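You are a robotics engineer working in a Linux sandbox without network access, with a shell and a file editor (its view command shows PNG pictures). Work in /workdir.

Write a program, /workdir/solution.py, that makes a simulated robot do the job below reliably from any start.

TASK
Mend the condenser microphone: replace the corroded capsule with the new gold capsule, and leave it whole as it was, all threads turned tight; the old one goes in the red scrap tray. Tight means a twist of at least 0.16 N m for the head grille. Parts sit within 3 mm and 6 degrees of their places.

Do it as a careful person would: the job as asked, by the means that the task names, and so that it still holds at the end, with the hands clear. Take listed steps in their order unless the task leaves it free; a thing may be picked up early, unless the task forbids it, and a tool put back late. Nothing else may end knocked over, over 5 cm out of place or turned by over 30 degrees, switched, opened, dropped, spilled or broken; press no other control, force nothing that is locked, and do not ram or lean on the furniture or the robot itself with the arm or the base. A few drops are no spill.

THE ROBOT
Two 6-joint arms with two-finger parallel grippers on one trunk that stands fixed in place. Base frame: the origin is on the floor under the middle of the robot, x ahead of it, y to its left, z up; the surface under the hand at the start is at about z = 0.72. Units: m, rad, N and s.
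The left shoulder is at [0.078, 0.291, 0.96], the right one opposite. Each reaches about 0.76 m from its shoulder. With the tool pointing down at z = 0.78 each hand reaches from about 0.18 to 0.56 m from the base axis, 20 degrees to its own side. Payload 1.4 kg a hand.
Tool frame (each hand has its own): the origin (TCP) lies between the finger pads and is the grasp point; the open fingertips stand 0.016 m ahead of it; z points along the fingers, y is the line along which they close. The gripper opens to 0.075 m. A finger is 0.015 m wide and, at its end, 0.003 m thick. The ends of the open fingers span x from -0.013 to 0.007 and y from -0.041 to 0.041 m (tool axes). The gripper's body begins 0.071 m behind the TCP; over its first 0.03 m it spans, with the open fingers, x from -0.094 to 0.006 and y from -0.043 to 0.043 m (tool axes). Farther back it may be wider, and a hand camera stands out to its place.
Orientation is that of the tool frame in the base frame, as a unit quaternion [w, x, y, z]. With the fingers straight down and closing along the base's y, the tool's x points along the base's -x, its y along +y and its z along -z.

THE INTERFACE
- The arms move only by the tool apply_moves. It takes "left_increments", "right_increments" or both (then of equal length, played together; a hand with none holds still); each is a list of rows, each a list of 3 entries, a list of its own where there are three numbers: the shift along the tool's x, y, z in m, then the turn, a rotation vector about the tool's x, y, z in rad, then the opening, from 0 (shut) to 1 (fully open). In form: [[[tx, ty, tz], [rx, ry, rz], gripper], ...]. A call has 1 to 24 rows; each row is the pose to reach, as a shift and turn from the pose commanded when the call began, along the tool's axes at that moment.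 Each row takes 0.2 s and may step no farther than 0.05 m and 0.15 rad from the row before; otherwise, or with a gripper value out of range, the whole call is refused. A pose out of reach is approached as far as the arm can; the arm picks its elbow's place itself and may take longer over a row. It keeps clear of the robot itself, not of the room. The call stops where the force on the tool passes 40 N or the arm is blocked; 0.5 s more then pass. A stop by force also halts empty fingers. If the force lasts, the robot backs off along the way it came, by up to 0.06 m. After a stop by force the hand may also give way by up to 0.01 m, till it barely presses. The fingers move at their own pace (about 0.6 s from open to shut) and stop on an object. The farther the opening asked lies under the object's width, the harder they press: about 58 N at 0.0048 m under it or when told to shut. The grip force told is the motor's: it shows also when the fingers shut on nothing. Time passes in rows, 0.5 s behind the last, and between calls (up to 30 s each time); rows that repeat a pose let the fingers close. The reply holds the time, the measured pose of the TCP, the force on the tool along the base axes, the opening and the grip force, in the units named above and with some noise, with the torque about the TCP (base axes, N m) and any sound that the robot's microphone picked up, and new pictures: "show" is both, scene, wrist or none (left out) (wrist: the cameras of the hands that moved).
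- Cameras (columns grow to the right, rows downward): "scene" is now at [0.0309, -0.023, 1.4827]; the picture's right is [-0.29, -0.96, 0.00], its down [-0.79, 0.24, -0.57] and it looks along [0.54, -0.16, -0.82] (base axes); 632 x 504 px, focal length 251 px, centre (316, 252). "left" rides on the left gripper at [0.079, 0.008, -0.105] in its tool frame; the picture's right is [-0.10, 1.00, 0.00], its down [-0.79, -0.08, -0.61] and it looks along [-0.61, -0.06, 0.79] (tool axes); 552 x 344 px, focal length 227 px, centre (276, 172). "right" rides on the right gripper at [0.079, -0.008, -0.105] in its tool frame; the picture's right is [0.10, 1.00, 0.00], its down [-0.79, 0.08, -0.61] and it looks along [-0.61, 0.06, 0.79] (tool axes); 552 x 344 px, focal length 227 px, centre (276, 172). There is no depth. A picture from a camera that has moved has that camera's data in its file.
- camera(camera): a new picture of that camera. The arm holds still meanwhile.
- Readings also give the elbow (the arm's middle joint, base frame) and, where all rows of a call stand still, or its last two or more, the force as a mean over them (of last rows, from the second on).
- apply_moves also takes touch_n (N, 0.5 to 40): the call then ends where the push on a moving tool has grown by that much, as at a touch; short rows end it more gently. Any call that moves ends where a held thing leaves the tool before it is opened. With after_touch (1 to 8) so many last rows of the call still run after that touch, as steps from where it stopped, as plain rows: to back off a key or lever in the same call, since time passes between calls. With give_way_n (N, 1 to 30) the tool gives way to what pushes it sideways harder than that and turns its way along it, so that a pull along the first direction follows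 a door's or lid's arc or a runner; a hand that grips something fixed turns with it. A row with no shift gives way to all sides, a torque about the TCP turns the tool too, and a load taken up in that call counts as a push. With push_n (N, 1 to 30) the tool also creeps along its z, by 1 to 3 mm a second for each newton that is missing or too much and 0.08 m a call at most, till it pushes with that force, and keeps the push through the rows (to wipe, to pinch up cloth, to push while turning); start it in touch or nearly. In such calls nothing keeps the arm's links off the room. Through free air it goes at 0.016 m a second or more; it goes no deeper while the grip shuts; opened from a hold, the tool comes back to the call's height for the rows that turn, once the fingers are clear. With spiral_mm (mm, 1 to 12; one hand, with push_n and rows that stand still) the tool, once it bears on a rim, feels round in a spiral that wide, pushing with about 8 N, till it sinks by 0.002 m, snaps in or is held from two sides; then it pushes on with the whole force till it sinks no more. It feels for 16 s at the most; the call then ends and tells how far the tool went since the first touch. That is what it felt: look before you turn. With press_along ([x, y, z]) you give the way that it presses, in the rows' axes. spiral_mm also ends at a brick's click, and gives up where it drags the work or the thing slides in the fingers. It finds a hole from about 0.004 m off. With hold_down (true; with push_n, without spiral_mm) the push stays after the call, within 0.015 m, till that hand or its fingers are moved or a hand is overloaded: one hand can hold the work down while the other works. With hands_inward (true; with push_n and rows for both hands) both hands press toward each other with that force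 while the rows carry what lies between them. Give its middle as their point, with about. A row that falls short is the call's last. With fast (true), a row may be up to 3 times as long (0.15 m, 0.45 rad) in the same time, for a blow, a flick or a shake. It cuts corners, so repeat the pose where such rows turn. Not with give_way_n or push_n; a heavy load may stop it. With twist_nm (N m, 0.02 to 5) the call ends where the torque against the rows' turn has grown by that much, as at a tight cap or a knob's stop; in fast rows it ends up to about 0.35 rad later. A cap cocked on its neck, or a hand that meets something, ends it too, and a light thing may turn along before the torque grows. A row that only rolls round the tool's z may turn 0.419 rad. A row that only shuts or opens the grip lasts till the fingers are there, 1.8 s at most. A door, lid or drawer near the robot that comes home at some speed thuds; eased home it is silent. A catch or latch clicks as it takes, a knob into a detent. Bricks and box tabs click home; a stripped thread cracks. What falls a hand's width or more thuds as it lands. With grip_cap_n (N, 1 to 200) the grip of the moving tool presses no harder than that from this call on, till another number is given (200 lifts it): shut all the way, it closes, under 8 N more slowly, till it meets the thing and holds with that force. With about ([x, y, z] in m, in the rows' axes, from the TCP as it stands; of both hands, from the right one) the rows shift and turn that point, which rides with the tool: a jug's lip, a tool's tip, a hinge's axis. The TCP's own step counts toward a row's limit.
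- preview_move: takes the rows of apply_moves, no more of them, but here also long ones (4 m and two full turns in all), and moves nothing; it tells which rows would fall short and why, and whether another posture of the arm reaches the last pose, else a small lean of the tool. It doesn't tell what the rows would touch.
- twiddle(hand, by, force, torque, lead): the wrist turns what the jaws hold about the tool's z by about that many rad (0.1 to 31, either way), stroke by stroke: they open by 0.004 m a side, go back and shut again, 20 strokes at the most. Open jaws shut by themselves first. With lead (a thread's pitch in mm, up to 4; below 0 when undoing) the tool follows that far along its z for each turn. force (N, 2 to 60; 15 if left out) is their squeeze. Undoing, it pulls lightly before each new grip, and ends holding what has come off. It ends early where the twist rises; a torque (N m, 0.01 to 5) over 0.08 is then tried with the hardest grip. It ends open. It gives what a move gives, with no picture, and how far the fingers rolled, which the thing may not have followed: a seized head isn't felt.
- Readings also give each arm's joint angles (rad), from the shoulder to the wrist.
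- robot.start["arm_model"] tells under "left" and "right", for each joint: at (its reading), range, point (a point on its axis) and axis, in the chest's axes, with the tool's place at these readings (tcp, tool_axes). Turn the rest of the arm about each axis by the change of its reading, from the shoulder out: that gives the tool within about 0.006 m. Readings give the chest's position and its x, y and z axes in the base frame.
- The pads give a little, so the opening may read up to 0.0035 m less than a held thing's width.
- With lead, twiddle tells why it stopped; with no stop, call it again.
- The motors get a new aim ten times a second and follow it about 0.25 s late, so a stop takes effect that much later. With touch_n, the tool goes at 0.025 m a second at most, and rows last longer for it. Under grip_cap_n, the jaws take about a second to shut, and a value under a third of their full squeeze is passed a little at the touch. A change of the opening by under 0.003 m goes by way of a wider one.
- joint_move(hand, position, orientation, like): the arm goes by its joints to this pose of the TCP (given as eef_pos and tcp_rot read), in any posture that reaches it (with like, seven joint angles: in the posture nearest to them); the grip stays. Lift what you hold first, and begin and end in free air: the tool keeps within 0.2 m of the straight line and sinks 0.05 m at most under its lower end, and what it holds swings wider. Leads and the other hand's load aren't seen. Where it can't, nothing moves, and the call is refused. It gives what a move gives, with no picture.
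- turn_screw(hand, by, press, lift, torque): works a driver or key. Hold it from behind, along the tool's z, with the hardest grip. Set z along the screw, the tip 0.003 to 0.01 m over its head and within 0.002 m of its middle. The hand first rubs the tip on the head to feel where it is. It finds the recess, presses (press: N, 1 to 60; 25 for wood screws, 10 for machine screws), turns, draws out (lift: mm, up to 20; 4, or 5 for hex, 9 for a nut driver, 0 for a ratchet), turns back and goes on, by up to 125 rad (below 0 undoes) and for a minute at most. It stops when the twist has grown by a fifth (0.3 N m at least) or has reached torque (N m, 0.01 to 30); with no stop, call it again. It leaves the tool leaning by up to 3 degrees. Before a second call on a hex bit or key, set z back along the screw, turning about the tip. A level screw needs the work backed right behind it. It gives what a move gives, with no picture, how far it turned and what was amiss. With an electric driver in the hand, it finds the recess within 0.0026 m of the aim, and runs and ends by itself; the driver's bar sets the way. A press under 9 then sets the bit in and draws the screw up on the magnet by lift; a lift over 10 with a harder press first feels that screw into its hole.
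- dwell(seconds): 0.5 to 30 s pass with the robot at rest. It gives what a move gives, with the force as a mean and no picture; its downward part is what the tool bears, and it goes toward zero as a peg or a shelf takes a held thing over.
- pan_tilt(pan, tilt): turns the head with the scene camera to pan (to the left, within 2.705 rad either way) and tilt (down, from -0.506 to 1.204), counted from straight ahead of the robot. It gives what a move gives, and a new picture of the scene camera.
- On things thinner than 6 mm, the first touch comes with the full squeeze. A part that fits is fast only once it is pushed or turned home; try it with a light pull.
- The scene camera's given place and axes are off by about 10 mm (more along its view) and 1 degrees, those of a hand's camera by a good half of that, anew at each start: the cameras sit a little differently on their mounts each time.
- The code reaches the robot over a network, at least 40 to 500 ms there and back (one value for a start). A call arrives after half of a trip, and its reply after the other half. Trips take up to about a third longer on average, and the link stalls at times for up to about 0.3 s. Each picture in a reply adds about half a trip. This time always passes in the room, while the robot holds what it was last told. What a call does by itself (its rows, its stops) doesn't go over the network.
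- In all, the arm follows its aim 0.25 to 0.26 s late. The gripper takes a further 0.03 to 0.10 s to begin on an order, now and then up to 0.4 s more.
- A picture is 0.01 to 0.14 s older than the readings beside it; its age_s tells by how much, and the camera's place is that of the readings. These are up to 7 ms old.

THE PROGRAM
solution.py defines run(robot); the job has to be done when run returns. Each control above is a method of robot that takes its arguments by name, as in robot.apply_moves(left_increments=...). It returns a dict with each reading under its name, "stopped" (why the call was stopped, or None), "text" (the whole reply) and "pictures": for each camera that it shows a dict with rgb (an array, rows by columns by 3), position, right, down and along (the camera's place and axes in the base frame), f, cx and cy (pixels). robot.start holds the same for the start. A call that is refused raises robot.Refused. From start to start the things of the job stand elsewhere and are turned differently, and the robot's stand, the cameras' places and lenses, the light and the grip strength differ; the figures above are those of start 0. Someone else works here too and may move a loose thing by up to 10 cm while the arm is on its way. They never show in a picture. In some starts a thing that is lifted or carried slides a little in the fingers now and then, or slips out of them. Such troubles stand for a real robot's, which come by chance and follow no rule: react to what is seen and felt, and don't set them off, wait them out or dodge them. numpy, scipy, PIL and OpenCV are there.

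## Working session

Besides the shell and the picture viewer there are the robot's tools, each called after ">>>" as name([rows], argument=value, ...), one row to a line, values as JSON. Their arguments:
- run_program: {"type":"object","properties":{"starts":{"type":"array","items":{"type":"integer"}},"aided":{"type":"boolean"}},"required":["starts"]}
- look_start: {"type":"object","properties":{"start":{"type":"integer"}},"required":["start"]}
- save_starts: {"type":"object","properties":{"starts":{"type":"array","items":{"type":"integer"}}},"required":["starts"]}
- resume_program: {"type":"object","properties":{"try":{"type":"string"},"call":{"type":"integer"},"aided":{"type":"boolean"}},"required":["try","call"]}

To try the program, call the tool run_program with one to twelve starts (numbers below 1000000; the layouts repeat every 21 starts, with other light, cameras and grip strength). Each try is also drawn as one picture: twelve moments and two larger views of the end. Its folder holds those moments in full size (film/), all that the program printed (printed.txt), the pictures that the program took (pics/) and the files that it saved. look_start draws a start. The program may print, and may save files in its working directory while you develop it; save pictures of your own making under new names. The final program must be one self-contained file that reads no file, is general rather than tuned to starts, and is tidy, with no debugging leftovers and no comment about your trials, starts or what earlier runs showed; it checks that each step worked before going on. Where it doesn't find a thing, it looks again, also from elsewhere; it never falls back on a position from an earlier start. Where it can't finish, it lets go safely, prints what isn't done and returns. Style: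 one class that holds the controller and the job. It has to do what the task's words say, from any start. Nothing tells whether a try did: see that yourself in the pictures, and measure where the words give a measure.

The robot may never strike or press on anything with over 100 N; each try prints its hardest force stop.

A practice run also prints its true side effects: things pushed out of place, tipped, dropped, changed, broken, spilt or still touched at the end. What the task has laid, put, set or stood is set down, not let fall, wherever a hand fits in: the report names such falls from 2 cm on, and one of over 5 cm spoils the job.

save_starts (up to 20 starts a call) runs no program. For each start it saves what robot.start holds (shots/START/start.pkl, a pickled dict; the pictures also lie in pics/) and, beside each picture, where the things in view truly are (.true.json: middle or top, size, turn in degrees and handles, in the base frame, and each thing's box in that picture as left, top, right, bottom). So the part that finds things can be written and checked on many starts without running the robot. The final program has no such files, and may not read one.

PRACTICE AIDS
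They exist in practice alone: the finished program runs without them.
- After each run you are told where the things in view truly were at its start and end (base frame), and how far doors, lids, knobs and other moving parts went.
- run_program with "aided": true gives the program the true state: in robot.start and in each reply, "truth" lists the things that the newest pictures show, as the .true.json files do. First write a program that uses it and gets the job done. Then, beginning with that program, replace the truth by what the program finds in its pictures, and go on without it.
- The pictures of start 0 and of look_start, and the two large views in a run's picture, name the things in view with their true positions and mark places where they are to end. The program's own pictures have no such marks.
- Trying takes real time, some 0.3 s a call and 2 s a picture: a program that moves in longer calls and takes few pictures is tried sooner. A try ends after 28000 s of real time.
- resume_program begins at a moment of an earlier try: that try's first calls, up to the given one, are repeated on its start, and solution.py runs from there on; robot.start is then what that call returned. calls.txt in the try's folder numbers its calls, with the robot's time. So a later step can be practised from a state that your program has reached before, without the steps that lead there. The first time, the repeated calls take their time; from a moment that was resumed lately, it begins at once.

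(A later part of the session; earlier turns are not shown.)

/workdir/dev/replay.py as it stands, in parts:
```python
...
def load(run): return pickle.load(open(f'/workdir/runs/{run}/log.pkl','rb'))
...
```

```bash
cd /workdir; cut -c1-260 runs/022_start3/dev.txt | tail -75
```

```text
[134 t=379]   rider grille True sup 0.88 rel [  0.1   0.2 136.1] T[0.524, 0.208, 0.856] y63.0 t0 d[-0.7  3.2 -3.5] yaw67 tilt1.2
[135 t=382]   come_down  0.075    p [0.4826 0.2234 0.845 ] z [ 0.019  0.008 -1.   ] dq [ -2  11 -18   4 -11  -5] roll 0.003 F [-4.0, 0.7, -1.1] w 0.075
[136 t=383]   badge yaw -104.5
[136 t=383]   track microphone True sup 0.92 moved [ 0.5 -0.1  0.6] T[0.524, 0.208, 0.777] y-104.0 t0 d[-0.9  2.6 -3.5] yaw-0 tilt0.5
[139 t=399]   settle  miss [-1.1  0.8 -1.8]  p [0.4824 0.2219 0.8411] z [ 0.006 -0.    -1.   ] dq [ -2   3 -16   6   0   0] roll -0.0 F [2.0, -0.5, 0.6] w 0.075
[140 t=401]  roll  1.65 0.4   p [0.5133 0.168  0.8413] z [ 0.006 -0.002 -1.   ] dq [  0   3 -16   7   2  81] roll 1.569 F [-1.7, 1.1, 0.0] w 0.075
[141 t=403]  grasp grille   p [0.5146 0.1674 0.8414] z [-0.002 -0.001 -1.   ] dq [  0   3 -15  -2   2   9] roll 1.641 F [-0.6, 0.9, 0.2] w 0.0491
[142 t=409]  roll  -1.65 0.138   p [0.5365 0.2525 0.8411] z [-0.001 -0.001 -1.   ] dq [ -1   2 -16   0   1 -50] roll -1.6 F [3.0, -1.1, 0.2] w 0.0491
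[144 t=413]  roll  1.65 0.4   p [0.5111 0.1679 0.8412] z [-0.002 -0.003 -1.   ] dq [ -1   2 -16   0   4  91] roll 1.559 F [0.5, 0.5, -0.9] w 0.075
[145 t=416]  grasp grille   p [0.5144 0.167  0.8414] z [-0.003 -0.003 -1.   ] dq [  0   2 -14  -2   4  11] roll 1.639 F [-5.1, 1.8, 1.1] w 0.0493
[146 t=423]  roll  -1.65 0.138   p [0.535  0.2516 0.8404] z [-0.008 -0.008 -1.   ] dq [  0   2 -16  -5  10 -50] roll -1.6 F [2.9, 0.5, 0.9] w 0.0493
[148 t=427]  roll  1.65 0.4   p [0.5104 0.1673 0.8416] z [-0.007 -0.011 -1.   ] dq [  1   2 -15  -4  12  91] roll 1.559 F [-2.1, 1.3, -0.5] w 0.075
[149 t=429]  grasp grille   p [0.5152 0.1662 0.8417] z [-0.    -0.011 -1.   ] dq [  1   2 -14   2  12  14] roll 1.636 F [-2.0, 0.7, -0.3] w 0.0491
[150 t=436]  roll  -1.65 0.138   p [0.5373 0.2512 0.8407] z [-0.004 -0.01  -1.   ] dq [  1   0 -12  -2  11 -30] roll -1.62 F [-0.9, 0.0, 0.8] w 0.049
[152 t=440]  roll  1.65 0.4   p [0.5117 0.1666 0.842 ] z [-0.002 -0.012 -1.   ] dq [  0   0 -10  -2  12  90] roll 1.56 F [-2.0, -0.2, -1.4] w 0.075
[153 t=442]  grasp grille   p [0.5151 0.1661 0.842 ] z [-0.003 -0.012 -1.   ] dq [  1   0 -10  -3  13  11] roll 1.639 F [-1.0, 0.0, 0.0] w 0.0491
[154 t=448]  roll  -1.65 0.138   p [0.5369 0.2516 0.841 ] z [-0.002 -0.012 -1.   ] dq [  2   0 -10  -3  12 -50] roll -1.6 F [0.4, 0.1, 0.0] w 0.0491
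[156 t=452]  roll  1.65 0.4   p [0.5131 0.1664 0.8421] z [-0.003 -0.013 -1.   ] dq [  1   0 -10  -3  14  55] roll 1.595 F [1.0, 1.0, -0.6] w 0.075
[157 t=454]  grasp grille   p [0.5151 0.1662 0.8422] z [-0.003 -0.013 -1.   ] dq [  1   0 -10  -3  14  13] roll 1.637 F [2.4, -0.5, 0.6] w 0.0493
[158 t=460]  roll  -1.65 0.138   p [0.5356 0.252  0.8408] z [-0.008 -0.012 -1.   ] dq [  2   0 -10  -8  14 -48] roll -1.602 F [1.0, 0.2, 0.6] w 0.0493
[160 t=464]  roll  1.65 0.4   p [0.5107 0.1671 0.8419] z [-0.007 -0.012 -1.   ] dq [  1   0 -11  -6  14  90] roll 1.56 F [1.3, -0.1, -0.5] w 0.075
[161 t=467]  grasp grille   p [0.5154 0.166  0.8418] z [-0.001 -0.013 -1.   ] dq [  1   0 -11   0  14  13] roll 1.637 F [1.7, -1.2, -0.1] w 0.0491
[162 t=470]  roll  -0.3971 0.138   p [0.4878 0.2341 0.8409] z [-0.003 -0.012 -1.   ] dq [  0  -1 -10  -3  13 -50] roll -0.347 F [-2.5, 1.1, 0.3] w 0.0491
[163 t=477]   > apply_moves stopped in row 14 (left hand): the torque grew by the amount asked; the commanded pose is now the measured one
[163 t=477]  roll  -1.1967 0.036   p [0.5021 0.2476 0.8403] z [-0.005 -0.013 -1.   ] dq [0 0 0 0 0 0] roll -0.795 F [0.6, 0.3, 0.4] w 0.049
[168 t=484]  tighten   0.23048560911730026 p [0.5082 0.251  0.8403] z [-0.006 -0.011 -1.   ] dq [  1  -1 -10  -4  12  -3] roll -0.953 F [-2.4, -0.1, -0.5] w 0.049
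[169 t=485]   > apply_moves stopped in row 4 (left hand): the torque grew by the amount asked; the commanded pose is now the measured one
[169 t=485]  roll  -1.65 0.036   p [0.5085 0.2515 0.8402] z [-0.008 -0.012 -1.   ] dq [0 0 0 0 0 0] roll -0.966 F [-0.9, -0.3, 0.2] w 0.049
[174 t=492]  tighten   0.29639478709475425 p [0.5124 0.2524 0.8404] z [-0.007 -0.011 -1.   ] dq [  2  -1 -10  -6  12  -5] roll -1.054 F [-0.6, 0.6, 0.0] w 0.0489
[175 t=493]   > apply_moves stopped in row 4 (left hand): the torque grew by the amount asked; the commanded pose is now the measured one
[175 t=493]  roll  -1.65 0.036   p [0.5127 0.2527 0.8403] z [-0.007 -0.011 -1.   ] dq [0 0 0 0 0 0] roll -1.065 F [-0.6, -0.2, 0.2] w 0.0489
[180 t=500]  tighten   0.29759217480790195 p [0.5168 0.2536 0.8403] z [-0.007 -0.012 -1.   ] dq [  3  -2 -10  -5  14  -2] roll -1.156 F [0.9, 0.6, -0.3] w 0.0489
[181 t=501]   > apply_moves stopped in row 4 (left hand): the torque grew by the amount asked; the commanded pose is now the measured one
[181 t=501]  roll  -1.65 0.036   p [0.5167 0.2537 0.8401] z [-0.008 -0.012 -1.   ] dq [0 0 0 0 0 0] roll -1.161 F [-0.5, 0.3, -0.1] w 0.0489
[186 t=508]  tighten   0.26229463389166935 p [0.5217 0.2538 0.84  ] z [-0.008 -0.011 -1.   ] dq [  2  -2 -10  -6  13  -2] roll -1.273 F [-0.2, 0.4, 0.1] w 0.0489
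[187 t=510]   > apply_moves stopped in row 4 (left hand): the torque grew by the amount asked; the commanded pose is now the measured one
[187 t=510]  roll  -1.65 0.036   p [0.5219 0.2539 0.84  ] z [-0.009 -0.013 -1.   ] dq [0 0 0 0 0 0] roll -1.285 F [-0.1, 0.5, 0.5] w 0.0489
[192 t=516]  tighten   0.3031134950052811 p [0.5251 0.2534 0.84  ] z [-0.009 -0.011 -1.   ] dq [  1  -2 -10  -7  13  -4] roll -1.357 F [-3.1, 0.9, 0.0] w 0.0489
[193 t=518]   > apply_moves stopped in row 4 (left hand): the torque grew by the amount asked; the commanded pose is now the measured one
[193 t=518]  roll  -1.65 0.036   p [0.525  0.2538 0.84  ] z [-0.011 -0.013 -1.   ] dq [0 0 0 0 0 0] roll -1.363 F [-0.1, -0.7, 0.8] w 0.0489
[198 t=524]  tighten   0.22678324504667507 p [0.5305 0.253  0.8403] z [-0.01  -0.011 -1.   ] dq [ 2 -2 -9 -9 13 -3] roll -1.485 F [-4.1, 0.7, -0.3] w 0.0489
[199 t=526]   > apply_moves stopped in row 4 (left hand): the torque grew by the amount asked; the commanded pose is now the measured one
[199 t=526]  roll  -1.65 0.036   p [0.5305 0.2531 0.8401] z [-0.012 -0.011 -1.   ] dq [0 0 0 0 0 0] roll -1.492 F [-0.1, -0.2, 0.2] w 0.0489
[204 t=532]  tighten   0.24529945852860563 p [0.5353 0.2518 0.8402] z [-0.011 -0.01  -1.   ] dq [  1  -2  -9 -10  12  -3] roll -1.606 F [-3.2, 0.7, 0.2] w 0.0489
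[206 t=537]  roll  1.65 0.4   p [0.5129 0.1666 0.8418] z [-0.01  -0.012 -1.   ] dq [  2  -2  -7 -11  14  30] roll 1.62 F [-0.3, 0.0, 0.5] w 0.0749
[207 t=539]  grasp grille   p [0.5136 0.1666 0.8419] z [-0.011 -0.011 -1.   ] dq [  2  -2  -7 -12  14   9] roll 1.641 F [-1.1, 0.5, 0.1] w 0.0493
[208 t=540]   > apply_moves stopped in row 4 (left hand): the torque grew by the amount asked; the commanded pose is now the measured one
[208 t=540]  roll  0.7906 0.036   p [0.513  0.1665 0.8418] z [-0.012 -0.013 -1.   ] dq [0 0 0 0 0 0] roll 1.628 F [-0.2, -1.2, -0.2] w 0.0493
[213 t=548]  tighten   0.23860720244452688 p [0.507  0.1666 0.8419] z [-0.012 -0.011 -1.   ] dq [ -2  -3  -5 -14  14  -4] roll 1.496 F [-2.9, 0.7, -0.3] w 0.049
[214 t=549]   > apply_moves stopped in row 4 (left hand): the torque grew by the amount asked; the commanded pose is now the measured one
[214 t=549]  roll  0.646 0.036   p [0.5066 0.167  0.8418] z [-0.014 -0.013 -1.   ] dq [0 0 0 0 0 0] roll 1.489 F [-0.1, -0.4, -0.6] w 0.049
[219 t=556]  tighten   0.24120852968806344 p [0.5024 0.1699 0.8419] z [-0.012 -0.01  -1.   ] dq [  0  -3  -5 -14  12  -2] roll 1.376 F [-2.8, 1.1, -0.5] w 0.049
[220 t=558]   > apply_moves stopped in row 4 (left hand): the torque grew by the amount asked; the commanded pose is now the measured one
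[220 t=558]  roll  0.5255 0.036   p [0.5019 0.1701 0.8418] z [-0.013 -0.01  -1.   ] dq [0 0 0 0 0 0] roll 1.367 F [0.0, 0.0, 0.7] w 0.049
[225 t=564]  tighten   0.29588113194383986 p [0.4989 0.1719 0.8418] z [-0.012 -0.008 -1.   ] dq [ -1  -4  -4 -15  10  -3] roll 1.281 F [-1.5, 1.0, -0.1] w 0.049
[226 t=566]   > apply_moves stopped in row 4 (left hand): the torque grew by the amount asked; the commanded pose is now the measured one
[226 t=566]  roll  0.4305 0.036   p [0.4986 0.172  0.8419] z [-0.012 -0.009 -1.   ] dq [0 0 0 0 0 0] roll 1.276 F [-0.9, -0.4, 0.9] w 0.049
[231 t=572]  tighten   0.24862835508566555 p [0.4949 0.1755 0.8414] z [-0.011 -0.004 -1.   ] dq [ -1  -5  -3 -15   7  -2] roll 1.161 F [-3.9, 0.4, 0.9] w 0.049
[232 t=574]   > apply_moves stopped in row 4 (left hand): the torque grew by the amount asked; the commanded pose is now the measured one
[232 t=574]  roll  0.3105 0.036   p [0.4946 0.1757 0.8413] z [-0.012 -0.007 -1.   ] dq [0 0 0 0 0 0] roll 1.155 F [-0.1, -0.9, 0.3] w 0.049
[237 t=580]  tighten   0.276507380069771 p [0.4921 0.1793 0.8418] z [-0.008 -0.005 -1.   ] dq [  1  -4  -3 -12   7  -2] roll 1.053 F [3.3, -1.4, 1.0] w 0.049
[238 t=582]   > apply_moves stopped in row 4 (left hand): the torque grew by the amount asked; the commanded pose is now the measured one
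[238 t=582]  roll  0.2027 0.036   p [0.4915 0.1795 0.8415] z [-0.011 -0.006 -1.   ] dq [0 0 0 0 0 0] roll 1.044 F [-0.1, -0.2, 1.1] w 0.049
[243 t=589]  tighten   0.29944510465775404 p [0.4897 0.1831 0.8415] z [-0.008 -0.005 -1.   ] dq [  3  -4  -4 -11   7  -4] roll 0.96 F [-1.2, -1.0, 0.0] w 0.049
[244 t=590]   > apply_moves stopped in row 4 (left hand): the torque grew by the amount asked; the commanded pose is now the measured one
[244 t=590]  roll  0.1101 0.036   p [0.4889 0.1833 0.8416] z [-0.009 -0.004 -1.   ] dq [0 0 0 0 0 0] roll 0.945 F [0.0, -0.9, 1.0] w 0.049
[246 t=593]  tighten   0.3354613045550526 p [0.489  0.1835 0.8416] z [-0.007 -0.005 -1.   ] dq [  2  -4  -4 -11   7  -3] roll 0.935 F [-1.0, -0.1, -0.2] w 0.049
[248 t=595]  roll  0.0 0.4   p [0.4802 0.2182 0.8417] z [-0.007 -0.004 -1.   ] dq [  1  -3  -4 -11   6 -93] roll 0.093 F [-0.1, -0.4, -1.3] w 0.075
[249 t=598]  lift 0.075   p [0.4835 0.2177 0.9147] z [-0.002 -0.004 -1.   ] dq [-2 -8 -6 10  0 -1] roll 0.093 F [2.3, -0.2, 0.7] w 0.075
[250 t=599]  track microphone True sup 0.90 moved [0.7 1.  0.3] T[0.525, 0.21, 0.777] y-176.0 t0 d[-1.3  1.3 -3.3] yaw-0 tilt0.3
[250 t=599]  rider grille True sup 0.86 rel [  0.1   0.2 131.3] T[0.525, 0.21, 0.852] y-9.0 t0 d[-0.7  1.5 -3.4] yaw67 tilt1.1
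[250 t=599] stand_clear
[250 t=599]  retreat
[251 t=604]  go  0.075   p [0.2485 0.4486 0.9853] z [ 0.172  0.008 -0.985] dq [-14  -8  12 -29 -25 -37] roll -0.518 F [3.1, 0.6, 2.2] w 0.075
[251 t=604] END cpu 19
```

View /workdir/runs/022_start3/film.png

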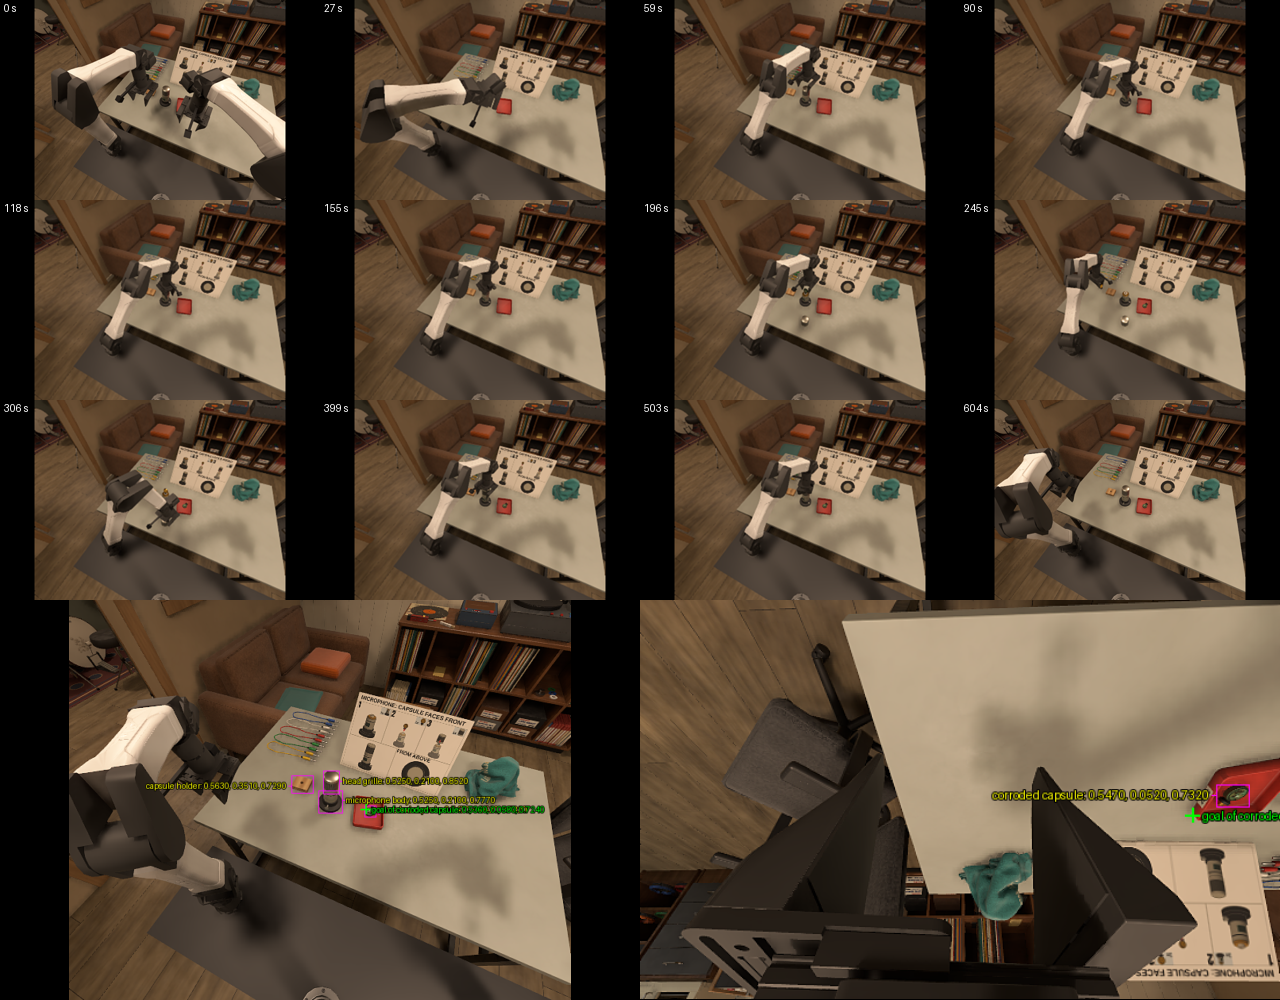

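```bash
cd /workdir; cat > tmp/c1.py <<'EOF'
import sys; sys.path.insert(0,'dev')
import pickle,numpy as np
D=pickle.load(open(f'runs/{sys.argv[1]}/log.pkl','rb'))
for n in range(int(sys.argv[2]),int(sys.argv[3])):
    name,k,r=D['log'][n-D['base']]
    h='left' if 'left_increments' in k else 'right'
    print(n,round(r['time'],1),len(k.get(h+'_increments',[])),'roll',r[h+'_joint angles'][6],'T',r[h+'_torque'],'F',r[h+'_contact_force'],'w',r[h+'_width'],r[h+'_gripper_force'],r.get('heard',''),(r['stopped'] or '')[:60])
EOF
python tmp/c1.py 022_start3 156 192; echo; python tmp/c1.py 022_start3 22 32; python - <<'EOF'
import pickle
D=pickle.load(open('/workdir/runs/022_start3/log.pkl','rb'))
print(D['log'][165][2]['text']); print(D['log'][163][2]['text'])
EOF
```

```text
156 451.7 9 roll 1.595 T [-0.04, 0.05, -0.04] F [1.0, 1.0, -0.6] w 0.075 0.1  
157 454.2 4 roll 1.637 T [0.0, 0.09, -0.06] F [2.4, -0.5, 0.6] w 0.0493 26.9  
158 460.2 24 roll -1.602 T [0.01, 0.58, 0.11] F [1.0, 0.2, 0.6] w 0.0493 26.6  
159 461.6 2 roll -1.637 T [-0.02, 0.12, 0.05] F [1.9, 0.4, 0.5] w 0.075 0.1  
160 464.2 9 roll 1.56 T [-0.04, 0.05, -0.05] F [1.3, -0.1, -0.5] w 0.075 0.0  
161 466.8 4 roll 1.637 T [-0.05, 0.18, -0.03] F [1.7, -1.2, -0.1] w 0.0491 27.1  
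162 470.5 15 roll -0.347 T [-0.25, 0.17, 0.08] F [-2.5, 1.1, 0.3] w 0.0491 26.8  
163 476.9 23 roll -0.796 T [-0.03, 0.09, 0.06] F [0.6, 0.3, 0.4] w 0.049 26.3  stopped in row 14 (left hand): the torque grew by the amount
164 478.2 3 roll -0.84 T [-0.03, 0.03, 0.3] F [-3.5, -1.0, 0.0] w 0.049 26.3  
165 479.6 3 roll -0.881 T [0.01, 0.05, 0.33] F [-4.1, 0.1, -0.5] w 0.049 26.4  
166 481.0 3 roll -0.922 T [-0.04, 0.12, 0.33] F [1.8, -1.2, 0.0] w 0.049 26.3  
167 482.4 3 roll -0.956 T [-0.05, 0.03, 0.42] F [-3.4, 0.5, 0.1] w 0.049 26.0  
168 483.6 2 roll -0.953 T [0.0, 0.02, 0.08] F [-2.4, -0.1, -0.5] w 0.049 26.6  
169 484.9 20 roll -0.967 T [-0.12, 0.0, 0.0] F [-0.9, -0.3, 0.2] w 0.049 26.4  stopped in row 4 (left hand): the torque grew by the amount 
170 486.4 3 roll -0.993 T [0.07, 0.07, 0.43] F [-3.7, -0.4, 1.0] w 0.049 26.3  
171 487.7 3 roll -1.016 T [0.01, 0.02, 0.49] F [-2.8, -0.4, 0.1] w 0.0489 26.8  
172 489.1 3 roll -1.038 T [-0.04, 0.08, 0.51] F [-0.9, -1.4, -0.2] w 0.0489 25.6  
173 490.4 3 roll -1.059 T [-0.03, 0.05, 0.5] F [-1.3, -0.8, -0.7] w 0.0489 26.0  
174 491.6 2 roll -1.054 T [-0.04, 0.09, 0.02] F [-0.6, 0.6, 0.0] w 0.0489 26.0  
175 493.0 17 roll -1.065 T [0.0, 0.04, 0.04] F [-0.6, -0.2, 0.2] w 0.0489 25.6  stopped in row 4 (left hand): the torque grew by the amount 
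176 494.5 3 roll -1.093 T [-0.03, 0.02, 0.52] F [-2.6, 1.4, -0.3] w 0.0489 26.1  
177 495.9 3 roll -1.114 T [0.0, 0.06, 0.51] F [-1.0, -1.0, 0.6] w 0.0489 26.0  
178 497.2 3 roll -1.138 T [-0.02, 0.06, 0.52] F [0.0, -0.2, 0.9] w 0.0489 25.6  
179 498.7 3 roll -1.159 T [0.0, 0.09, 0.51] F [0.5, -0.9, -0.3] w 0.0489 25.3  
180 499.9 2 roll -1.157 T [0.01, 0.05, 0.11] F [0.9, 0.6, -0.3] w 0.0489 25.8  
181 501.3 14 roll -1.161 T [0.0, 0.05, 0.05] F [-0.5, 0.3, -0.1] w 0.0489 25.4  stopped in row 4 (left hand): the torque grew by the amount 
182 502.8 3 roll -1.189 T [-0.01, 0.05, 0.49] F [-1.7, -0.6, 0.4] w 0.0489 26.0  
183 504.1 3 roll -1.218 T [-0.02, 0.08, 0.49] F [-1.0, -0.9, 1.0] w 0.0489 26.2  
184 505.5 3 roll -1.248 T [-0.04, 0.06, 0.54] F [-1.4, -0.4, 0.4] w 0.0489 25.9  
185 506.9 3 roll -1.276 T [0.0, 0.04, 0.54] F [-0.4, -0.5, 0.0] w 0.0489 26.0  
186 508.0 2 roll -1.274 T [-0.04, 0.04, 0.08] F [-0.2, 0.4, 0.1] w 0.0489 25.3  
187 509.5 11 roll -1.285 T [-0.02, 0.07, -0.02] F [-0.1, 0.5, 0.5] w 0.0489 25.7  stopped in row 4 (left hand): the torque grew by the amount 
188 510.9 3 roll -1.306 T [0.0, 0.03, 0.54] F [0.1, -0.2, 0.4] w 0.0489 26.2  
189 512.3 3 roll -1.323 T [-0.04, 0.1, 0.55] F [-0.3, -0.6, 0.0] w 0.0489 25.8  
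190 513.7 3 roll -1.342 T [-0.05, 0.04, 0.52] F [1.1, -0.4, -0.8] w 0.0489 25.8  
191 515.1 3 roll -1.361 T [-0.02, 0.08, 0.5] F [-2.3, 0.5, -0.4] w 0.0489 25.4  

22 81.5 5 roll -1.808 T [0.0, 0.02, 0.01] F [4.1, -1.0, 0.8] w 0.075 0.1  
23 84.5 4 roll -1.89 T [0.12, 0.0, 0.05] F [-1.3, 0.0, -0.1] w 0.0491 26.7  
24 90.0 24 roll 1.309 T [0.35, 0.37, -0.18] F [-0.7, -0.4, 0.9] w 0.049 26.5  
25 91.6 4 roll 1.848 T [0.12, 0.5, -0.18] F [1.2, -1.3, 0.3] w 0.0489 26.1  
26 93.0 2 roll 1.878 T [0.03, -0.04, -0.07] F [-1.1, -0.4, -0.9] w 0.0749 0.1  
27 95.8 10 roll -1.808 T [0.03, 0.0, 0.02] F [1.3, -0.8, -0.1] w 0.0749 0.0  
28 98.3 4 roll -1.89 T [0.08, -0.06, 0.11] F [3.8, -2.2, -0.3] w 0.0493 26.4  
29 103.9 24 roll 1.309 T [0.23, 0.17, -0.09] F [5.0, -0.8, 0.3] w 0.0491 25.5  
30 106.0 4 roll 1.885 T [0.09, 0.28, -0.1] F [1.7, -0.1, 0.2] w 0.0491 27.2  
31 107.3 2 roll 1.887 T [0.03, -0.03, -0.06] F [0.2, 0.7, -0.6] w 0.075 0.1  
time: 479.6
left_eef_pos: [0.5035, 0.2478, 0.845]
left_tcp_rot: [0.004, 0.51, 0.86, -0.005]
left_contact_force: [-4.1, 0.1, -0.5]
left_mean force: [-3.8, 0.05, -0.32]
left_torque: [0.01, 0.05, 0.33]
left_width: 0.049
left_gripper_force: 26.4
left_joint angles: [0.188, 0.88, 0.0, 1.101, 1.155, 1.559, -0.881]
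left_elbow: [0.279, 0.258, 1.1283]
right_eef_pos: [0.2502, -0.4476, 0.9797]
right_tcp_rot: [0.098, 0.0, 0.995, -0.001]
right_contact_force: [-0.5, -0.2, -0.3]
right_mean force: [-0.04, -0.07, 0.24]
right_torque: [-0.02, -0.02, -0.02]
right_width: 0.075
right_gripper_force: 0.1
right_joint angles: [-0.634, -0.131, 0.0, 1.932, 1.183, 1.457, -0.623]
right_elbow: [0.048, -0.2912, 1.2221]
left joints allow a turn about the tool's z of: [1.047, -3.142]
chest position: [0.0, -0.0, 0.9599]
chest axes: [[1.0, 0.0, 0.0], [0.0, 1.0, 0.0], [0.0, 0.0, 1.0]]
head pan, tilt: [0.398, 0.97]
time: 476.9
left_eef_pos: [0.5002, 0.2457, 0.845]
left_tcp_rot: [0.005, 0.472, 0.881, -0.005]
left_contact_force: [0.6, 0.3, 0.4]
left_torque: [-0.03, 0.09, 0.06]
left_width: 0.049
left_gripper_force: 26.3
left_joint angles: [0.188, 0.88, 0.0, 1.101, 1.154, 1.559, -0.796]
left_elbow: [0.279, 0.258, 1.1283]
right_eef_pos: [0.2502, -0.4476, 0.9797]
right_tcp_rot: [0.098, 0.0, 0.995, -0.001]
right_contact_force: [0.2, 0.1, 0.7]
right_torque: [-0.02, 0.04, -0.03]
right_width: 0.075
right_gripper_force: 0.0
right_joint angles: [-0.634, -0.131, 0.0, 1.932, 1.183, 1.457, -0.623]
right_elbow: [0.048, -0.2912, 1.2221]
left joints allow a turn about the tool's z of: [1.222, -2.967]
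chest position: [0.0, -0.0, 0.9599]
chest axes: [[1.0, 0.0, 0.0], [0.0, 1.0, 0.0], [0.0, 0.0, 1.0]]
head pan, tilt: [0.398, 0.97]
stopped in row 14 (left hand): the torque grew by the amount asked; the commanded pose is now the measured one
```

```bash
cd /workdir; grep -n -E "ADVANCE|!!|> |plan " runs/022_start10/dev.txt | cut -c1-200 | head -30; echo; awk '/put_on/{f=1} f{print; n++} n>50{exit}' runs/022_start10/dev.txt | cut -c1-250
```

```text
8:[14 t=42] search_tray  -> True
10:[14 t=42] == ADVANCE [('micr', 'table', False), ('gril', 'thread', False), ('corr', 'mic', False), ('gold', 'table', False)] cpu 10
44:[52 t=156] == ADVANCE [('micr', 'table', False), ('gril', 'hand', False), ('corr', 'mic', False), ('gold', 'table', False)] cpu 11
54:[60 t=172] == ADVANCE [('micr', 'table', False), ('gril', 'table', False), ('corr', 'mic', False), ('gold', 'table', False)] cpu 12
55:[60 t=172] plan left corroded capsule in_tray (np.float64(0.57), array([-0.002,  0.   ,  0.004]), array([-0.2 ,  0.  , -0.98])) 0.2s
69:[67 t=189]   > apply_moves heard: pop
76:[71 t=198]  search_tray  -> True
83:[79 t=211]  lies_in_tray  -> True
84:[79 t=211] == ADVANCE [('micr', 'table', False), ('gril', 'table', False), ('corr', 'tray', True), ('gold', 'table', False)] cpu 13
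85:[79 t=211] plan left gold capsule in_socket (np.float64(1.29), array([-0.002,  0.   ,  0.004]), array([-0.48,  0.  , -0.88])) 0.2s
112:[102 t=273]   > apply_moves heard: snap
119:[106 t=278] == ADVANCE [('micr', 'table', False), ('gril', 'table', False), ('corr', 'tray', True), ('gold', 'mic', np.True_)] cpu 15
120:[106 t=278] plan left grille on_boss (np.float64(0.6), array([-0.008,  0.   ,  0.004]), array([-0.3 ,  0.  , -0.96])) 0.6s
148:[128 t=338] == ADVANCE [('micr', 'table', False), ('gril', 'mic', False), ('corr', 'tray', True), ('gold', 'mic', np.True_)] cpu 18
155:[130 t=341] !! Setback the grille is not on the microphone
157:[130 t=341] == ADVANCE [('micr', 'table', False), ('gril', 'lost', False), ('corr', 'tray', True), ('gold', 'mic', np.True_)] cpu 18
213:[148 t=383] == ADVANCE [('micr', 'table', False), ('gril', 'mic', False), ('corr', 'tray', True), ('gold', 'mic', np.True_)] cpu 23
220:[150 t=389] !! Setback the grille is not on the microphone
222:[150 t=389] == ADVANCE [('micr', 'table', False), ('gril', 'lost', False), ('corr', 'tray', True), ('gold', 'mic', np.True_)] cpu 24
278:[168 t=431] == ADVANCE [('micr', 'table', False), ('gril', 'mic', False), ('corr', 'tray', True), ('gold', 'mic', np.True_)] cpu 29
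285:[170 t=437] !! Setback the grille is not on the microphone
287:[170 t=437] == ADVANCE [('micr', 'table', False), ('gril', 'lost', False), ('corr', 'tray', True), ('gold', 'mic', np.True_)] cpu 29
343:[188 t=479] == ADVANCE [('micr', 'table', False), ('gril', 'mic', False), ('corr', 'tray', True), ('gold', 'mic', np.True_)] cpu 34
350:[190 t=485] !! Setback the grille is not on the microphone
352:[190 t=485] == ADVANCE [('micr', 'table', False), ('gril', 'lost', False), ('corr', 'tray', True), ('gold', 'mic', np.True_)] cpu 34
408:[208 t=527] == ADVANCE [('micr', 'table', False), ('gril', 'mic', False), ('corr', 'tray', True), ('gold', 'mic', np.True_)] cpu 40
415:[210 t=534] !! Setback the grille is not on the microphone
417:[210 t=534] == ADVANCE [('micr', 'table', False), ('gril', 'lost', False), ('corr', 'tray', True), ('gold', 'mic', np.True_)] cpu 40
473:[228 t=575] == ADVANCE [('micr', 'table', False), ('gril', 'mic', False), ('corr', 'tray', True), ('gold', 'mic', np.True_)] cpu 46
480:[230 t=582] !! Setback the grille is not on the microphone

[115 t=300] put_on left 
[115 t=300]  approach_mic left  0.075 0.105
[116 t=304]   go    p [0.5348 0.2104 0.9323] z [ 0.286  0.093 -0.954] dq [ -4  18 -20  10  16  12] roll 0.527 F [-5.3, 1.4, -3.2] w 0.053
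[117 t=305]   hold grille sup 0.79 [-8.2  0.   3.1] up [-0.293 -0.005 -0.956] T[0.538, 0.219, 0.939] y7.0 t2 d[ 5.  -5.3 -7.1] yaw21 tilt0.9
[117 t=305]   track microphone True sup 0.88 moved [-1.1  2.7  1.7] T[0.542, 0.226, 0.777] y-115.0 t0 d[ 0.3 -6.2 -6. ] yaw-0 tilt0.7
[118 t=308]   come_down  0.057   p [0.5336 0.214  0.8666] z [ 0.276  0.099 -0.956] dq [ -2   4 -14   5   7   2] roll 0.534 F [-1.0, 0.2, -1.6] w 0.053
[118 t=308]  enter left  0.105 0.1033
[120 t=318]   settle  0.002 2 miss [1.8 0.2 1.7]  p [0.535  0.2159 0.8608] z [ 0.282  0.105 -0.954] dq [ -1 -12  -9  -5   1   1] roll 0.536 F [-0.4, -1.1, -1.3] w 0.053
[121 t=319]   hold grille sup 0.73 [-7.7 -0.1  2.4] up [-0.289 -0.004 -0.957] T[0.539, 0.226, 0.867] y8.0 t2 d[ 3.5 -7.  -6.2] yaw22 tilt0.8
[121 t=319]   badge yaw -114.1
[121 t=319]   track microphone True sup 0.81 moved [ 0.3 -1.3  1.1] T[0.542, 0.226, 0.777] y-115.0 t0 d[ 0.3 -7.5 -4.9] yaw-0 tilt0.3
[123 t=329]   trim 0.105 foot [  1.4  -0.4 112.6] miss [-0.75  0.02]  p [0.5358 0.2153 0.8614] z [ 0.286  0.102 -0.953] dq [ -1 -11  -9  -7   1   1] roll 0.536 F [-0.7, 0.3, -1.8] w 0.053
[124 t=331]   lower 0.0136 foot [ -1.5   0.3 102.3]  p [0.5336 0.2158 0.8513] z [ 0.265  0.106 -0.958] dq [-1 21 -7 -8  1  1] roll 0.536 F [-3.6, 0.9, 0.7] w 0.053
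[125 t=332]  hold grille sup 0.78 [-8.1 -0.   2.8] up [-0.291 -0.005 -0.957] T[0.538, 0.226, 0.858] y8.0 t1 d[ 3.5 -7.  -7.1] yaw22 tilt0.3
[125 t=332]  track microphone True sup 0.87 moved [-1.4 -0.2  0.4] T[0.542, 0.226, 0.777] y-115.0 t0 d[-1.2 -7.7 -4.4] yaw0 tilt0.3
[127 t=335]  let_go mic 0.075   p [0.5338 0.2156 0.852 ] z [ 0.266  0.104 -0.958] dq [ 0 -9 -9 -3  2  0] roll 0.536 F [-0.9, 0.1, -1.7] w 0.075
[128 t=338]  lift 0.075   p [0.5157 0.207  0.9244] z [ 0.267  0.1   -0.958] dq [  1 -18   4  -7   5  -4] roll 0.564 F [2.2, 0.6, -0.4] w 0.075
[128 t=338] == ADVANCE [('micr', 'table', False), ('gril', 'mic', False), ('corr', 'tray', True), ('gold', 'mic', np.True_)] cpu 18
[128 t=338] screw_down
[128 t=338]  straddle left
[129 t=340]   go  0.075   p [0.5026 0.2229 0.9231] z [ 0.131 -0.008 -0.991] dq [ -7  32 -28  24 -14 -10] roll 0.01 F [-7.1, 0.9, -2.0] w 0.075
[130 t=341]   badge yaw -116.0
[130 t=341]   track microphone True sup 0.82 moved [ 0.4 -0.  -1.9] T[0.542, 0.226, 0.777] y-115.0 t0 d[-0.8 -7.5 -6.3] yaw-0 tilt0.4
[130 t=341]   rider grille False sup 0.32 rel [  0.6   0.9 135.4] T[0.551, 0.224, 0.854] y-9.0 t12 d[-8.7 -4.4 -4.4] yaw22 tilt0.3
[130 t=341] !! Setback the grille is not on the microphone
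[130 t=341] retreat
[130 t=341] == ADVANCE [('micr', 'table', False), ('gril', 'lost', False), ('corr', 'tray', True), ('gold', 'mic', np.True_)] cpu 18
[130 t=341] find grille
[131 t=344]  go  0.075   p [0.2743 0.2191 0.9744] z [ 0.143 -0.037 -0.989] dq [  8 -28  22 -18  10   9] roll 0.124 F [3.5, -0.1, 2.0] w 0.075
[133 t=348]  go  0.075   p [0.3596 0.0287 0.9799] z [ 0.262  0.13  -0.956] dq [  3  25 -24  17  16  12] roll 1.312 F [-3.5, 3.7, -3.7] w 0.075
[135 t=353]  go  0.075   p [0.4218 0.4217 0.9677] z [ 0.2   -0.256 -0.946] dq [ -5 -30  10 -10 -17 -16] roll -1.243 F [5.2, 1.9, 1.7] w 0.075
[136 t=354]  search grille 3 None
[136 t=354]  badge yaw -115.2
[136 t=354]  track microphone True sup 0.52 moved [-2.7 -0.3 -1.7] T[0.542, 0.226, 0.777] y-115.0 t0 d[-3.9 -7.9 -8. ] yaw0 tilt0.1
[136 t=354]  rider grille False sup 0.40 rel [  4.3   1.5 137.1] T[0.551, 0.224, 0.854] y-9.0 t12 d[-8.7 -4.4 -4.4] yaw22 tilt0.3
[136 t=354]  track microphone True sup 0.66 moved [ 3.8  0.5 -2. ] T[0.542, 0.226, 0.777] y-115.0 t0 d[  0.1  -7.5 -10.1] yaw0 tilt0.1
[136 t=354]  rider grille False sup 0.24 rel [  0.1   1.3 139.2] T[0.551, 0.224, 0.854] y-9.0 t12 d[-8.7 -4.4 -4.4] yaw22 tilt0.3
[136 t=354]  badge yaw -118.5
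[136 t=354]  track microphone True sup 0.60 moved [ 1.1 -3.6 -0.3] T[0.542, 0.226, 0.777] y-115.0 t0 d[  1.2 -10.9 -10.4] yaw-0 tilt0.1
[136 t=354]  rider grille False sup 0.15 rel [ -1.2   4.5 139.5] T[0.551, 0.224, 0.854] y-9.0 t12 d[-8.7 -4.4 -4.4] yaw22 tilt0.3
[137 t=358]  go  0.075   p [0.3005 0.0482 0.9925] z [ 0.444 -0.144 -0.884] dq [  4 -25  19 -25  15   7] roll 0.489 F [3.8, -3.2, 1.7] w 0.075
[139 t=364]  go  0.075   p [0.2571 0.456  0.9841] z [ 0.214  0.031 -0.976] dq [ -8 -18  11  15 -18 -14] roll -0.635 F [3.7, 0.8, 1.3] w 0.075
[141 t=368]  go  0.075   p [0.3063 0.4265 0.9886] z [ 0.457 -0.326 -0.827] dq [ -6   2  12  18 -16 -12] roll -1.34 F [1.1, -0.2, 2.0] w 0.075
[142 t=368]  search grille 6 None
[142 t=368]  badge yaw -116.2
[142 t=368]  track microphone True sup 0.55 moved [-1.5  2.4 -0.9] T[0.542, 0.226, 0.777] y-115.0 t0 d[ -0.4  -8.6 -11.3] yaw0 tilt0.0
[142 t=368]  rider grille False sup 0.38 rel [  0.8   2.2 140.4] T[0.551, 0.224, 0.854] y-9.0 t12 d[-8.7 -4.4 -4.4] yaw22 tilt0.3
[142 t=368]  track microphone True sup 0.65 moved [ 1.7  2.2 -0.4] T[0.542, 0.226, 0.777] y-115.0 t0 d[  1.4  -6.5 -11.7] yaw0 tilt0.2
[142 t=368]  rider grille False sup 0.23 rel [ -1.4   0.3 140.8] T[0.551, 0.224, 0.854] y-9.0 t12 d[-8.7 -4.4 -4.4] yaw22 tilt0.3
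[142 t=368]  badge yaw -117.5
[142 t=368]  track microphone True sup 0.63 moved [ 0.1 -5.1  0.7] T[0.542, 0.226, 0.777] y-115.0 t0 d[  1.5 -11.4 -11. ] yaw-0 tilt0.1
```

```bash
cd /workdir; grep -n -E "ADVANCE|!!|heard|plan " runs/022_start14/dev.txt | cut -c1-170 | head -24; echo; awk '/put_on/{f=1} f{print; n++} n>42{exit}' runs/022_start14/dev.txt | cut -c1-220
```

```text
5:[14 t=44] == ADVANCE [('micr', 'table', False), ('gril', 'thread', False), ('corr', 'mic', False), ('gold', 'table', False)] cpu 11
36:[51 t=154] == ADVANCE [('micr', 'table', False), ('gril', 'hand', False), ('corr', 'mic', False), ('gold', 'table', False)] cpu 12
46:[59 t=171] == ADVANCE [('micr', 'table', False), ('gril', 'table', False), ('corr', 'mic', False), ('gold', 'table', False)] cpu 13
47:[59 t=171] plan left corroded capsule in_tray (np.float64(0.64), array([-0.002,  0.   ,  0.004]), array([ 0.1,  0. , -1. ])) 0.2s
60:[66 t=188]   > apply_moves heard: pop
75:[78 t=211] == ADVANCE [('micr', 'table', False), ('gril', 'table', False), ('corr', 'tray', True), ('gold', 'table', False)] cpu 14
76:[78 t=211] plan left gold capsule in_socket (np.float64(8.82), array([-0.002,  0.   ,  0.011]), array([-0.95,  0.  , -0.32])) 0.4s
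77:[78 t=211] plan right gold capsule in_socket None 0.1s
109:[101 t=271]   > apply_moves heard: snap
115:[105 t=277] == ADVANCE [('micr', 'table', False), ('gril', 'table', False), ('corr', 'tray', True), ('gold', 'mic', np.False_)] cpu 17
116:[105 t=277] plan left gold capsule in_socket (np.float64(0.75), array([-0.002,  0.   ,  0.004]), array([-0.2 ,  0.  , -0.98])) 0.1s
127:[112 t=295]   > apply_moves heard: pop
146:[122 t=319]   > apply_moves heard: snap
153:[126 t=324] == ADVANCE [('micr', 'table', False), ('gril', 'table', False), ('corr', 'tray', True), ('gold', 'mic', np.True_)] cpu 19
154:[126 t=324] plan left grille on_boss (np.float64(0.42), array([-0.008,  0.   ,  0.004]), array([-0.3 ,  0.  , -0.96])) 0.3s
181:[148 t=386] == ADVANCE [('micr', 'table', False), ('gril', 'mic', False), ('corr', 'tray', True), ('gold', 'mic', np.True_)] cpu 21
456:[666 t=1122] !! Setback the grille is not tight on its seat
458:[666 t=1122] == ADVANCE [('micr', 'table', False), ('gril', 'thread', np.False_), ('corr', 'tray', True), ('gold', 'mic', np.True_)] cpu 24
488:[704 t=1226] == ADVANCE [('micr', 'table', False), ('gril', 'hand', np.False_), ('corr', 'tray', True), ('gold', 'mic', np.True_)] cpu 25
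511:[719 t=1266] == ADVANCE [('micr', 'table', False), ('gril', 'mic', np.False_), ('corr', 'tray', True), ('gold', 'mic', np.True_)] cpu 27
788:[1242 t=2003] !! Setback the grille is not tight on its seat
790:[1242 t=2003] == ADVANCE [('micr', 'table', False), ('gril', 'thread', np.False_), ('corr', 'tray', True), ('gold', 'mic', np.True_)] cpu 31
820:[1278 t=2096] == ADVANCE [('micr', 'table', False), ('gril', 'hand', np.False_), ('corr', 'tray', True), ('gold', 'mic', np.True_)] cpu 32
852:[1299 t=2153] == ADVANCE [('micr', 'table', False), ('gril', 'mic', np.False_), ('corr', 'tray', True), ('gold', 'mic', np.True_)] cpu 35

[135 t=347] put_on left 
[135 t=347]  approach_mic left  0.075 0.105
[136 t=352]   go    p [0.3075 0.1838 0.935 ] z [ 0.232 -0.203 -0.951] dq [  4   9 -13  18 -15 -10] roll -0.337 F [-1.3, 1.2, -1.8] w 0.0526
[137 t=352]   hold grille sup 0.71 [-8.6 -0.1  3.6] up [-0.281 -0.005 -0.96 ] T[0.327, 0.183, 0.934] y12.0 t2 d[-13.   -5.7   0.2] yaw-22 tilt2.0
[137 t=352]   track microphone True sup 0.76 moved [-1.9 -2.8  0. ] T[0.323, 0.18, 0.777] y-74.0 t0 d[-15.1  -7.1   0.6] yaw-0 tilt0.8
[138 t=356]   come_down  0.057   p [0.3012 0.1829 0.8698] z [ 0.192 -0.192 -0.962] dq [  4  -2 -12  -1  -8  -3] roll -0.335 F [0.0, 0.4, -1.2] w 0.0526
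[138 t=356]  enter left  0.105 0.1033
[139 t=361]   settle  0.002 2 miss [ 1.7 -0.2  2.2]  p [0.3032 0.1786 0.8668] z [ 0.218 -0.21  -0.953] dq [ -5  -5 -12   2  -5  -5] roll -0.333 F [-0.7, 1.9, -2.4] w 0.0526
[140 t=362]   hold grille sup 0.79 [-8.6 -0.2  3.8] up [-0.284 -0.007 -0.959] T[0.324, 0.178, 0.865] y11.0 t2 d[-14.2  -6.1   0.8] yaw-23 tilt1.4
[140 t=362]   track microphone True sup 0.78 moved [ 1.1  0.6 -0.2] T[0.323, 0.18, 0.777] y-74.0 t0 d[-14.2  -6.5   0.4] yaw-0 tilt0.6
[143 t=377]   trim 0.105 foot [  2.9  -1.4 112.4] miss [-0.36  0.28]  p [0.3046 0.1794 0.8676] z [ 0.223 -0.209 -0.952] dq [ -2  -4 -10  -6  -2  -4] roll -0.333 F [1.1, -0.6, -1.2] w 0.0526
[144 t=380]   lower 0.0134 foot [ -0.8   0.3 102.1]  p [0.302  0.1804 0.8576] z [ 0.192 -0.194 -0.962] dq [-3 32 -9 -2 -2 -4] roll -0.334 F [-2.8, 3.7, 4.7] w 0.0526
[145 t=380]  hold grille sup 0.81 [-8.7 -0.2  4.2] up [-0.284 -0.004 -0.959] T[0.323, 0.179, 0.856] y11.0 t0 d[-14.4  -5.5  -0.1] yaw-22 tilt0.7
[145 t=380]  track microphone True sup 0.86 moved [-1.3  1.   0.3] T[0.323, 0.18, 0.777] y-74.0 t0 d[-15.6  -5.8   0.8] yaw-0 tilt0.5
[147 t=383]  let_go mic 0.075   p [0.3025 0.1804 0.8583] z [ 0.193 -0.194 -0.962] dq [-3 -2 -9  0 -4 -4] roll -0.333 F [-0.2, 0.1, -0.5] w 0.0747
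[148 t=386]  lift 0.075   p [0.2892 0.1939 0.9335] z [ 0.203 -0.193 -0.96 ] dq [ -9   2  -3  -1 -10  -7] roll -0.356 F [-0.7, 0.0, -1.3] w 0.0747
[148 t=386] == ADVANCE [('micr', 'table', False), ('gril', 'mic', False), ('corr', 'tray', True), ('gold', 'mic', np.True_)] cpu 21
[148 t=386] screw_down
[148 t=386]  straddle left
[149 t=388]   go  0.075   p [0.2695 0.1927 0.9209] z [ 0.016 -0.026 -1.   ] dq [  4  18 -19  14  12   8] roll -0.012 F [-2.0, 3.1, -0.9] w 0.0747
[150 t=389]   track microphone True sup 0.63 moved [-0.5  1.3 -1.9] T[0.323, 0.18, 0.777] y-74.0 t0 d[-16.3  -4.5  -1.2] yaw-0 tilt0.3
[150 t=389]   rider grille True sup 0.80 rel [  0.2   0.3 137.7] T[0.323, 0.18, 0.856] y11.0 t0 d[-15.7  -4.    1.1] yaw-22 tilt0.7
[151 t=393]   come_down  0.075    p [0.2688 0.1928 0.8424] z [-0.    -0.011 -1.   ] dq [-2 -4 -4  1  5 -4] roll -0.0 F [-0.6, 0.0, -1.2] w 0.0747
[152 t=394]   track microphone True sup 0.87 moved [ 1.  -0.6  0.7] T[0.323, 0.18, 0.777] y-74.0 t0 d[-14.9  -5.   -0.5] yaw-0 tilt0.6
[155 t=409]   settle  miss [-1.1  0.6 -1. ]  p [0.2702 0.1937 0.8433] z [ 0.003 -0.003 -1.   ] dq [-3 -2 -1 -1  1 -3] roll -0.001 F [-0.3, 0.6, -0.3] w 0.0747
[156 t=411]  roll  1.65 0.4   p [0.2912 0.135  0.8433] z [ 0.003 -0.004 -1.   ] dq [-2 -3 -2  1  1 77] roll 1.573 F [-1.6, 0.5, -0.4] w 0.0747
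[157 t=413]  grasp grille   p [0.2923 0.1343 0.8433] z [-0.003 -0.001 -1.   ] dq [-3 -3 -2 -6  2  8] roll 1.642 F [-0.4, -0.6, 0.2] w 0.049
[158 t=420]  roll  -1.65 0.138   p [0.3287 0.2136 0.8433] z [-0.002 -0.001 -1.   ] dq [ -5  -2  -1  -6   1 -47] roll -1.603 F [1.8, -0.3, -1.8] w 0.049
[160 t=424]  roll  1.65 0.4   p [0.2892 0.1344 0.8437] z [-0.002 -0.004 -1.   ] dq [-6 -2 -1 -5  4 82] roll 1.568 F [0.4, -0.9, 0.5] w 0.075
[161 t=427]  grasp grille   p [0.2942 0.1323 0.8441] z [ 0.005 -0.008 -1.   ] dq [-5 -1 -1  2  4 -1] roll 1.651 F [2.5, -1.0, -0.7] w 0.0494
[162 t=434]  roll  -1.65 0.138   p [0.3279 0.2123 0.8431] z [-0.007 -0.011 -1.   ] dq [ -4  -1  -1  -6  12 -49] roll -1.601 F [2.6, 0.2, 0.2] w 0.0492
[164 t=438]  roll  1.65 0.4   p [0.2892 0.1337 0.8442] z [-0.005 -0.013 -1.   ] dq [-2 -2 -1 -4 13 88] roll 1.562 F [-0.3, 1.2, 0.0] w 0.075
[165 t=441]  grasp grille   p [0.295  0.1317 0.8444] z [ 0.005 -0.018 -1.   ] dq [-1 -2 -1  6 13  8] roll 1.642 F [1.0, -1.2, 0.4] w 0.049
[166 t=447]  roll  -1.65 0.138   p [0.3287 0.2121 0.843 ] z [-0.004 -0.013 -1.   ] dq [ -3  -2  -1  -3  13 -51] roll -1.599 F [1.7, 0.3, 0.4] w 0.049
[168 t=451]  roll  1.65 0.4   p [0.2895 0.1335 0.844 ] z [-0.003 -0.013 -1.   ] dq [-3 -2 -2 -1 13 84] roll 1.566 F [-1.1, 1.1, -1.3] w 0.075
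[169 t=454]  grasp grille   p [0.2947 0.1312 0.8443] z [ 0.004 -0.018 -1.   ] dq [-2 -2  0  6 13  8] roll 1.642 F [0.9, -0.1, 0.2] w 0.0492
[170 t=461]  roll  -1.65 0.138   p [0.3291 0.2106 0.8429] z [-0.004 -0.018 -1.   ] dq [ -4  -2   0  -1  17 -44] roll -1.606 F [-0.4, -0.7, -0.9] w 0.049
[172 t=465]  roll  1.65 0.4   p [0.2901 0.1331 0.8445] z [-0.001 -0.015 -1.   ] dq [-3 -2  0 -1 13 86] roll 1.564 F [0.9, 0.6, 0.5] w 0.075
[173 t=467]  grasp grille   p [0.2952 0.1308 0.8444] z [ 0.006 -0.018 -1.   ] dq [-3 -2  0  8 12  2] roll 1.648 F [2.7, -0.6, 0.1] w 0.0496
[174 t=473]  roll  -1.65 0.138   p [0.3297 0.21   0.8427] z [-0.002 -0.024 -1.   ] dq [ -2  -2   0   3  22 -48] roll -1.602 F [1.6, -0.3, 0.1] w 0.0494
[176 t=477]  roll  1.65 0.4   p [0.2907 0.1326 0.8444] z [ 0.002 -0.016 -1.   ] dq [-4 -2  0  2 13 83] roll 1.567 F [0.1, 0.5, -0.1] w 0.075
[177 t=480]  grasp grille   p [0.2956 0.1308 0.8445] z [ 0.008 -0.018 -1.   ] dq [-3 -2  0  9 12  2] roll 1.648 F [3.2, -0.1, -0.1] w 0.0492
[178 t=484]  roll  -0.3661 0.138   p [0.2792 0.201  0.8427] z [ 0.002 -0.028 -1.   ] dq [ -4  -2  -1   9  23 -33] roll -0.333 F [1.1, -0.6, 0.0] w 0.0492
```

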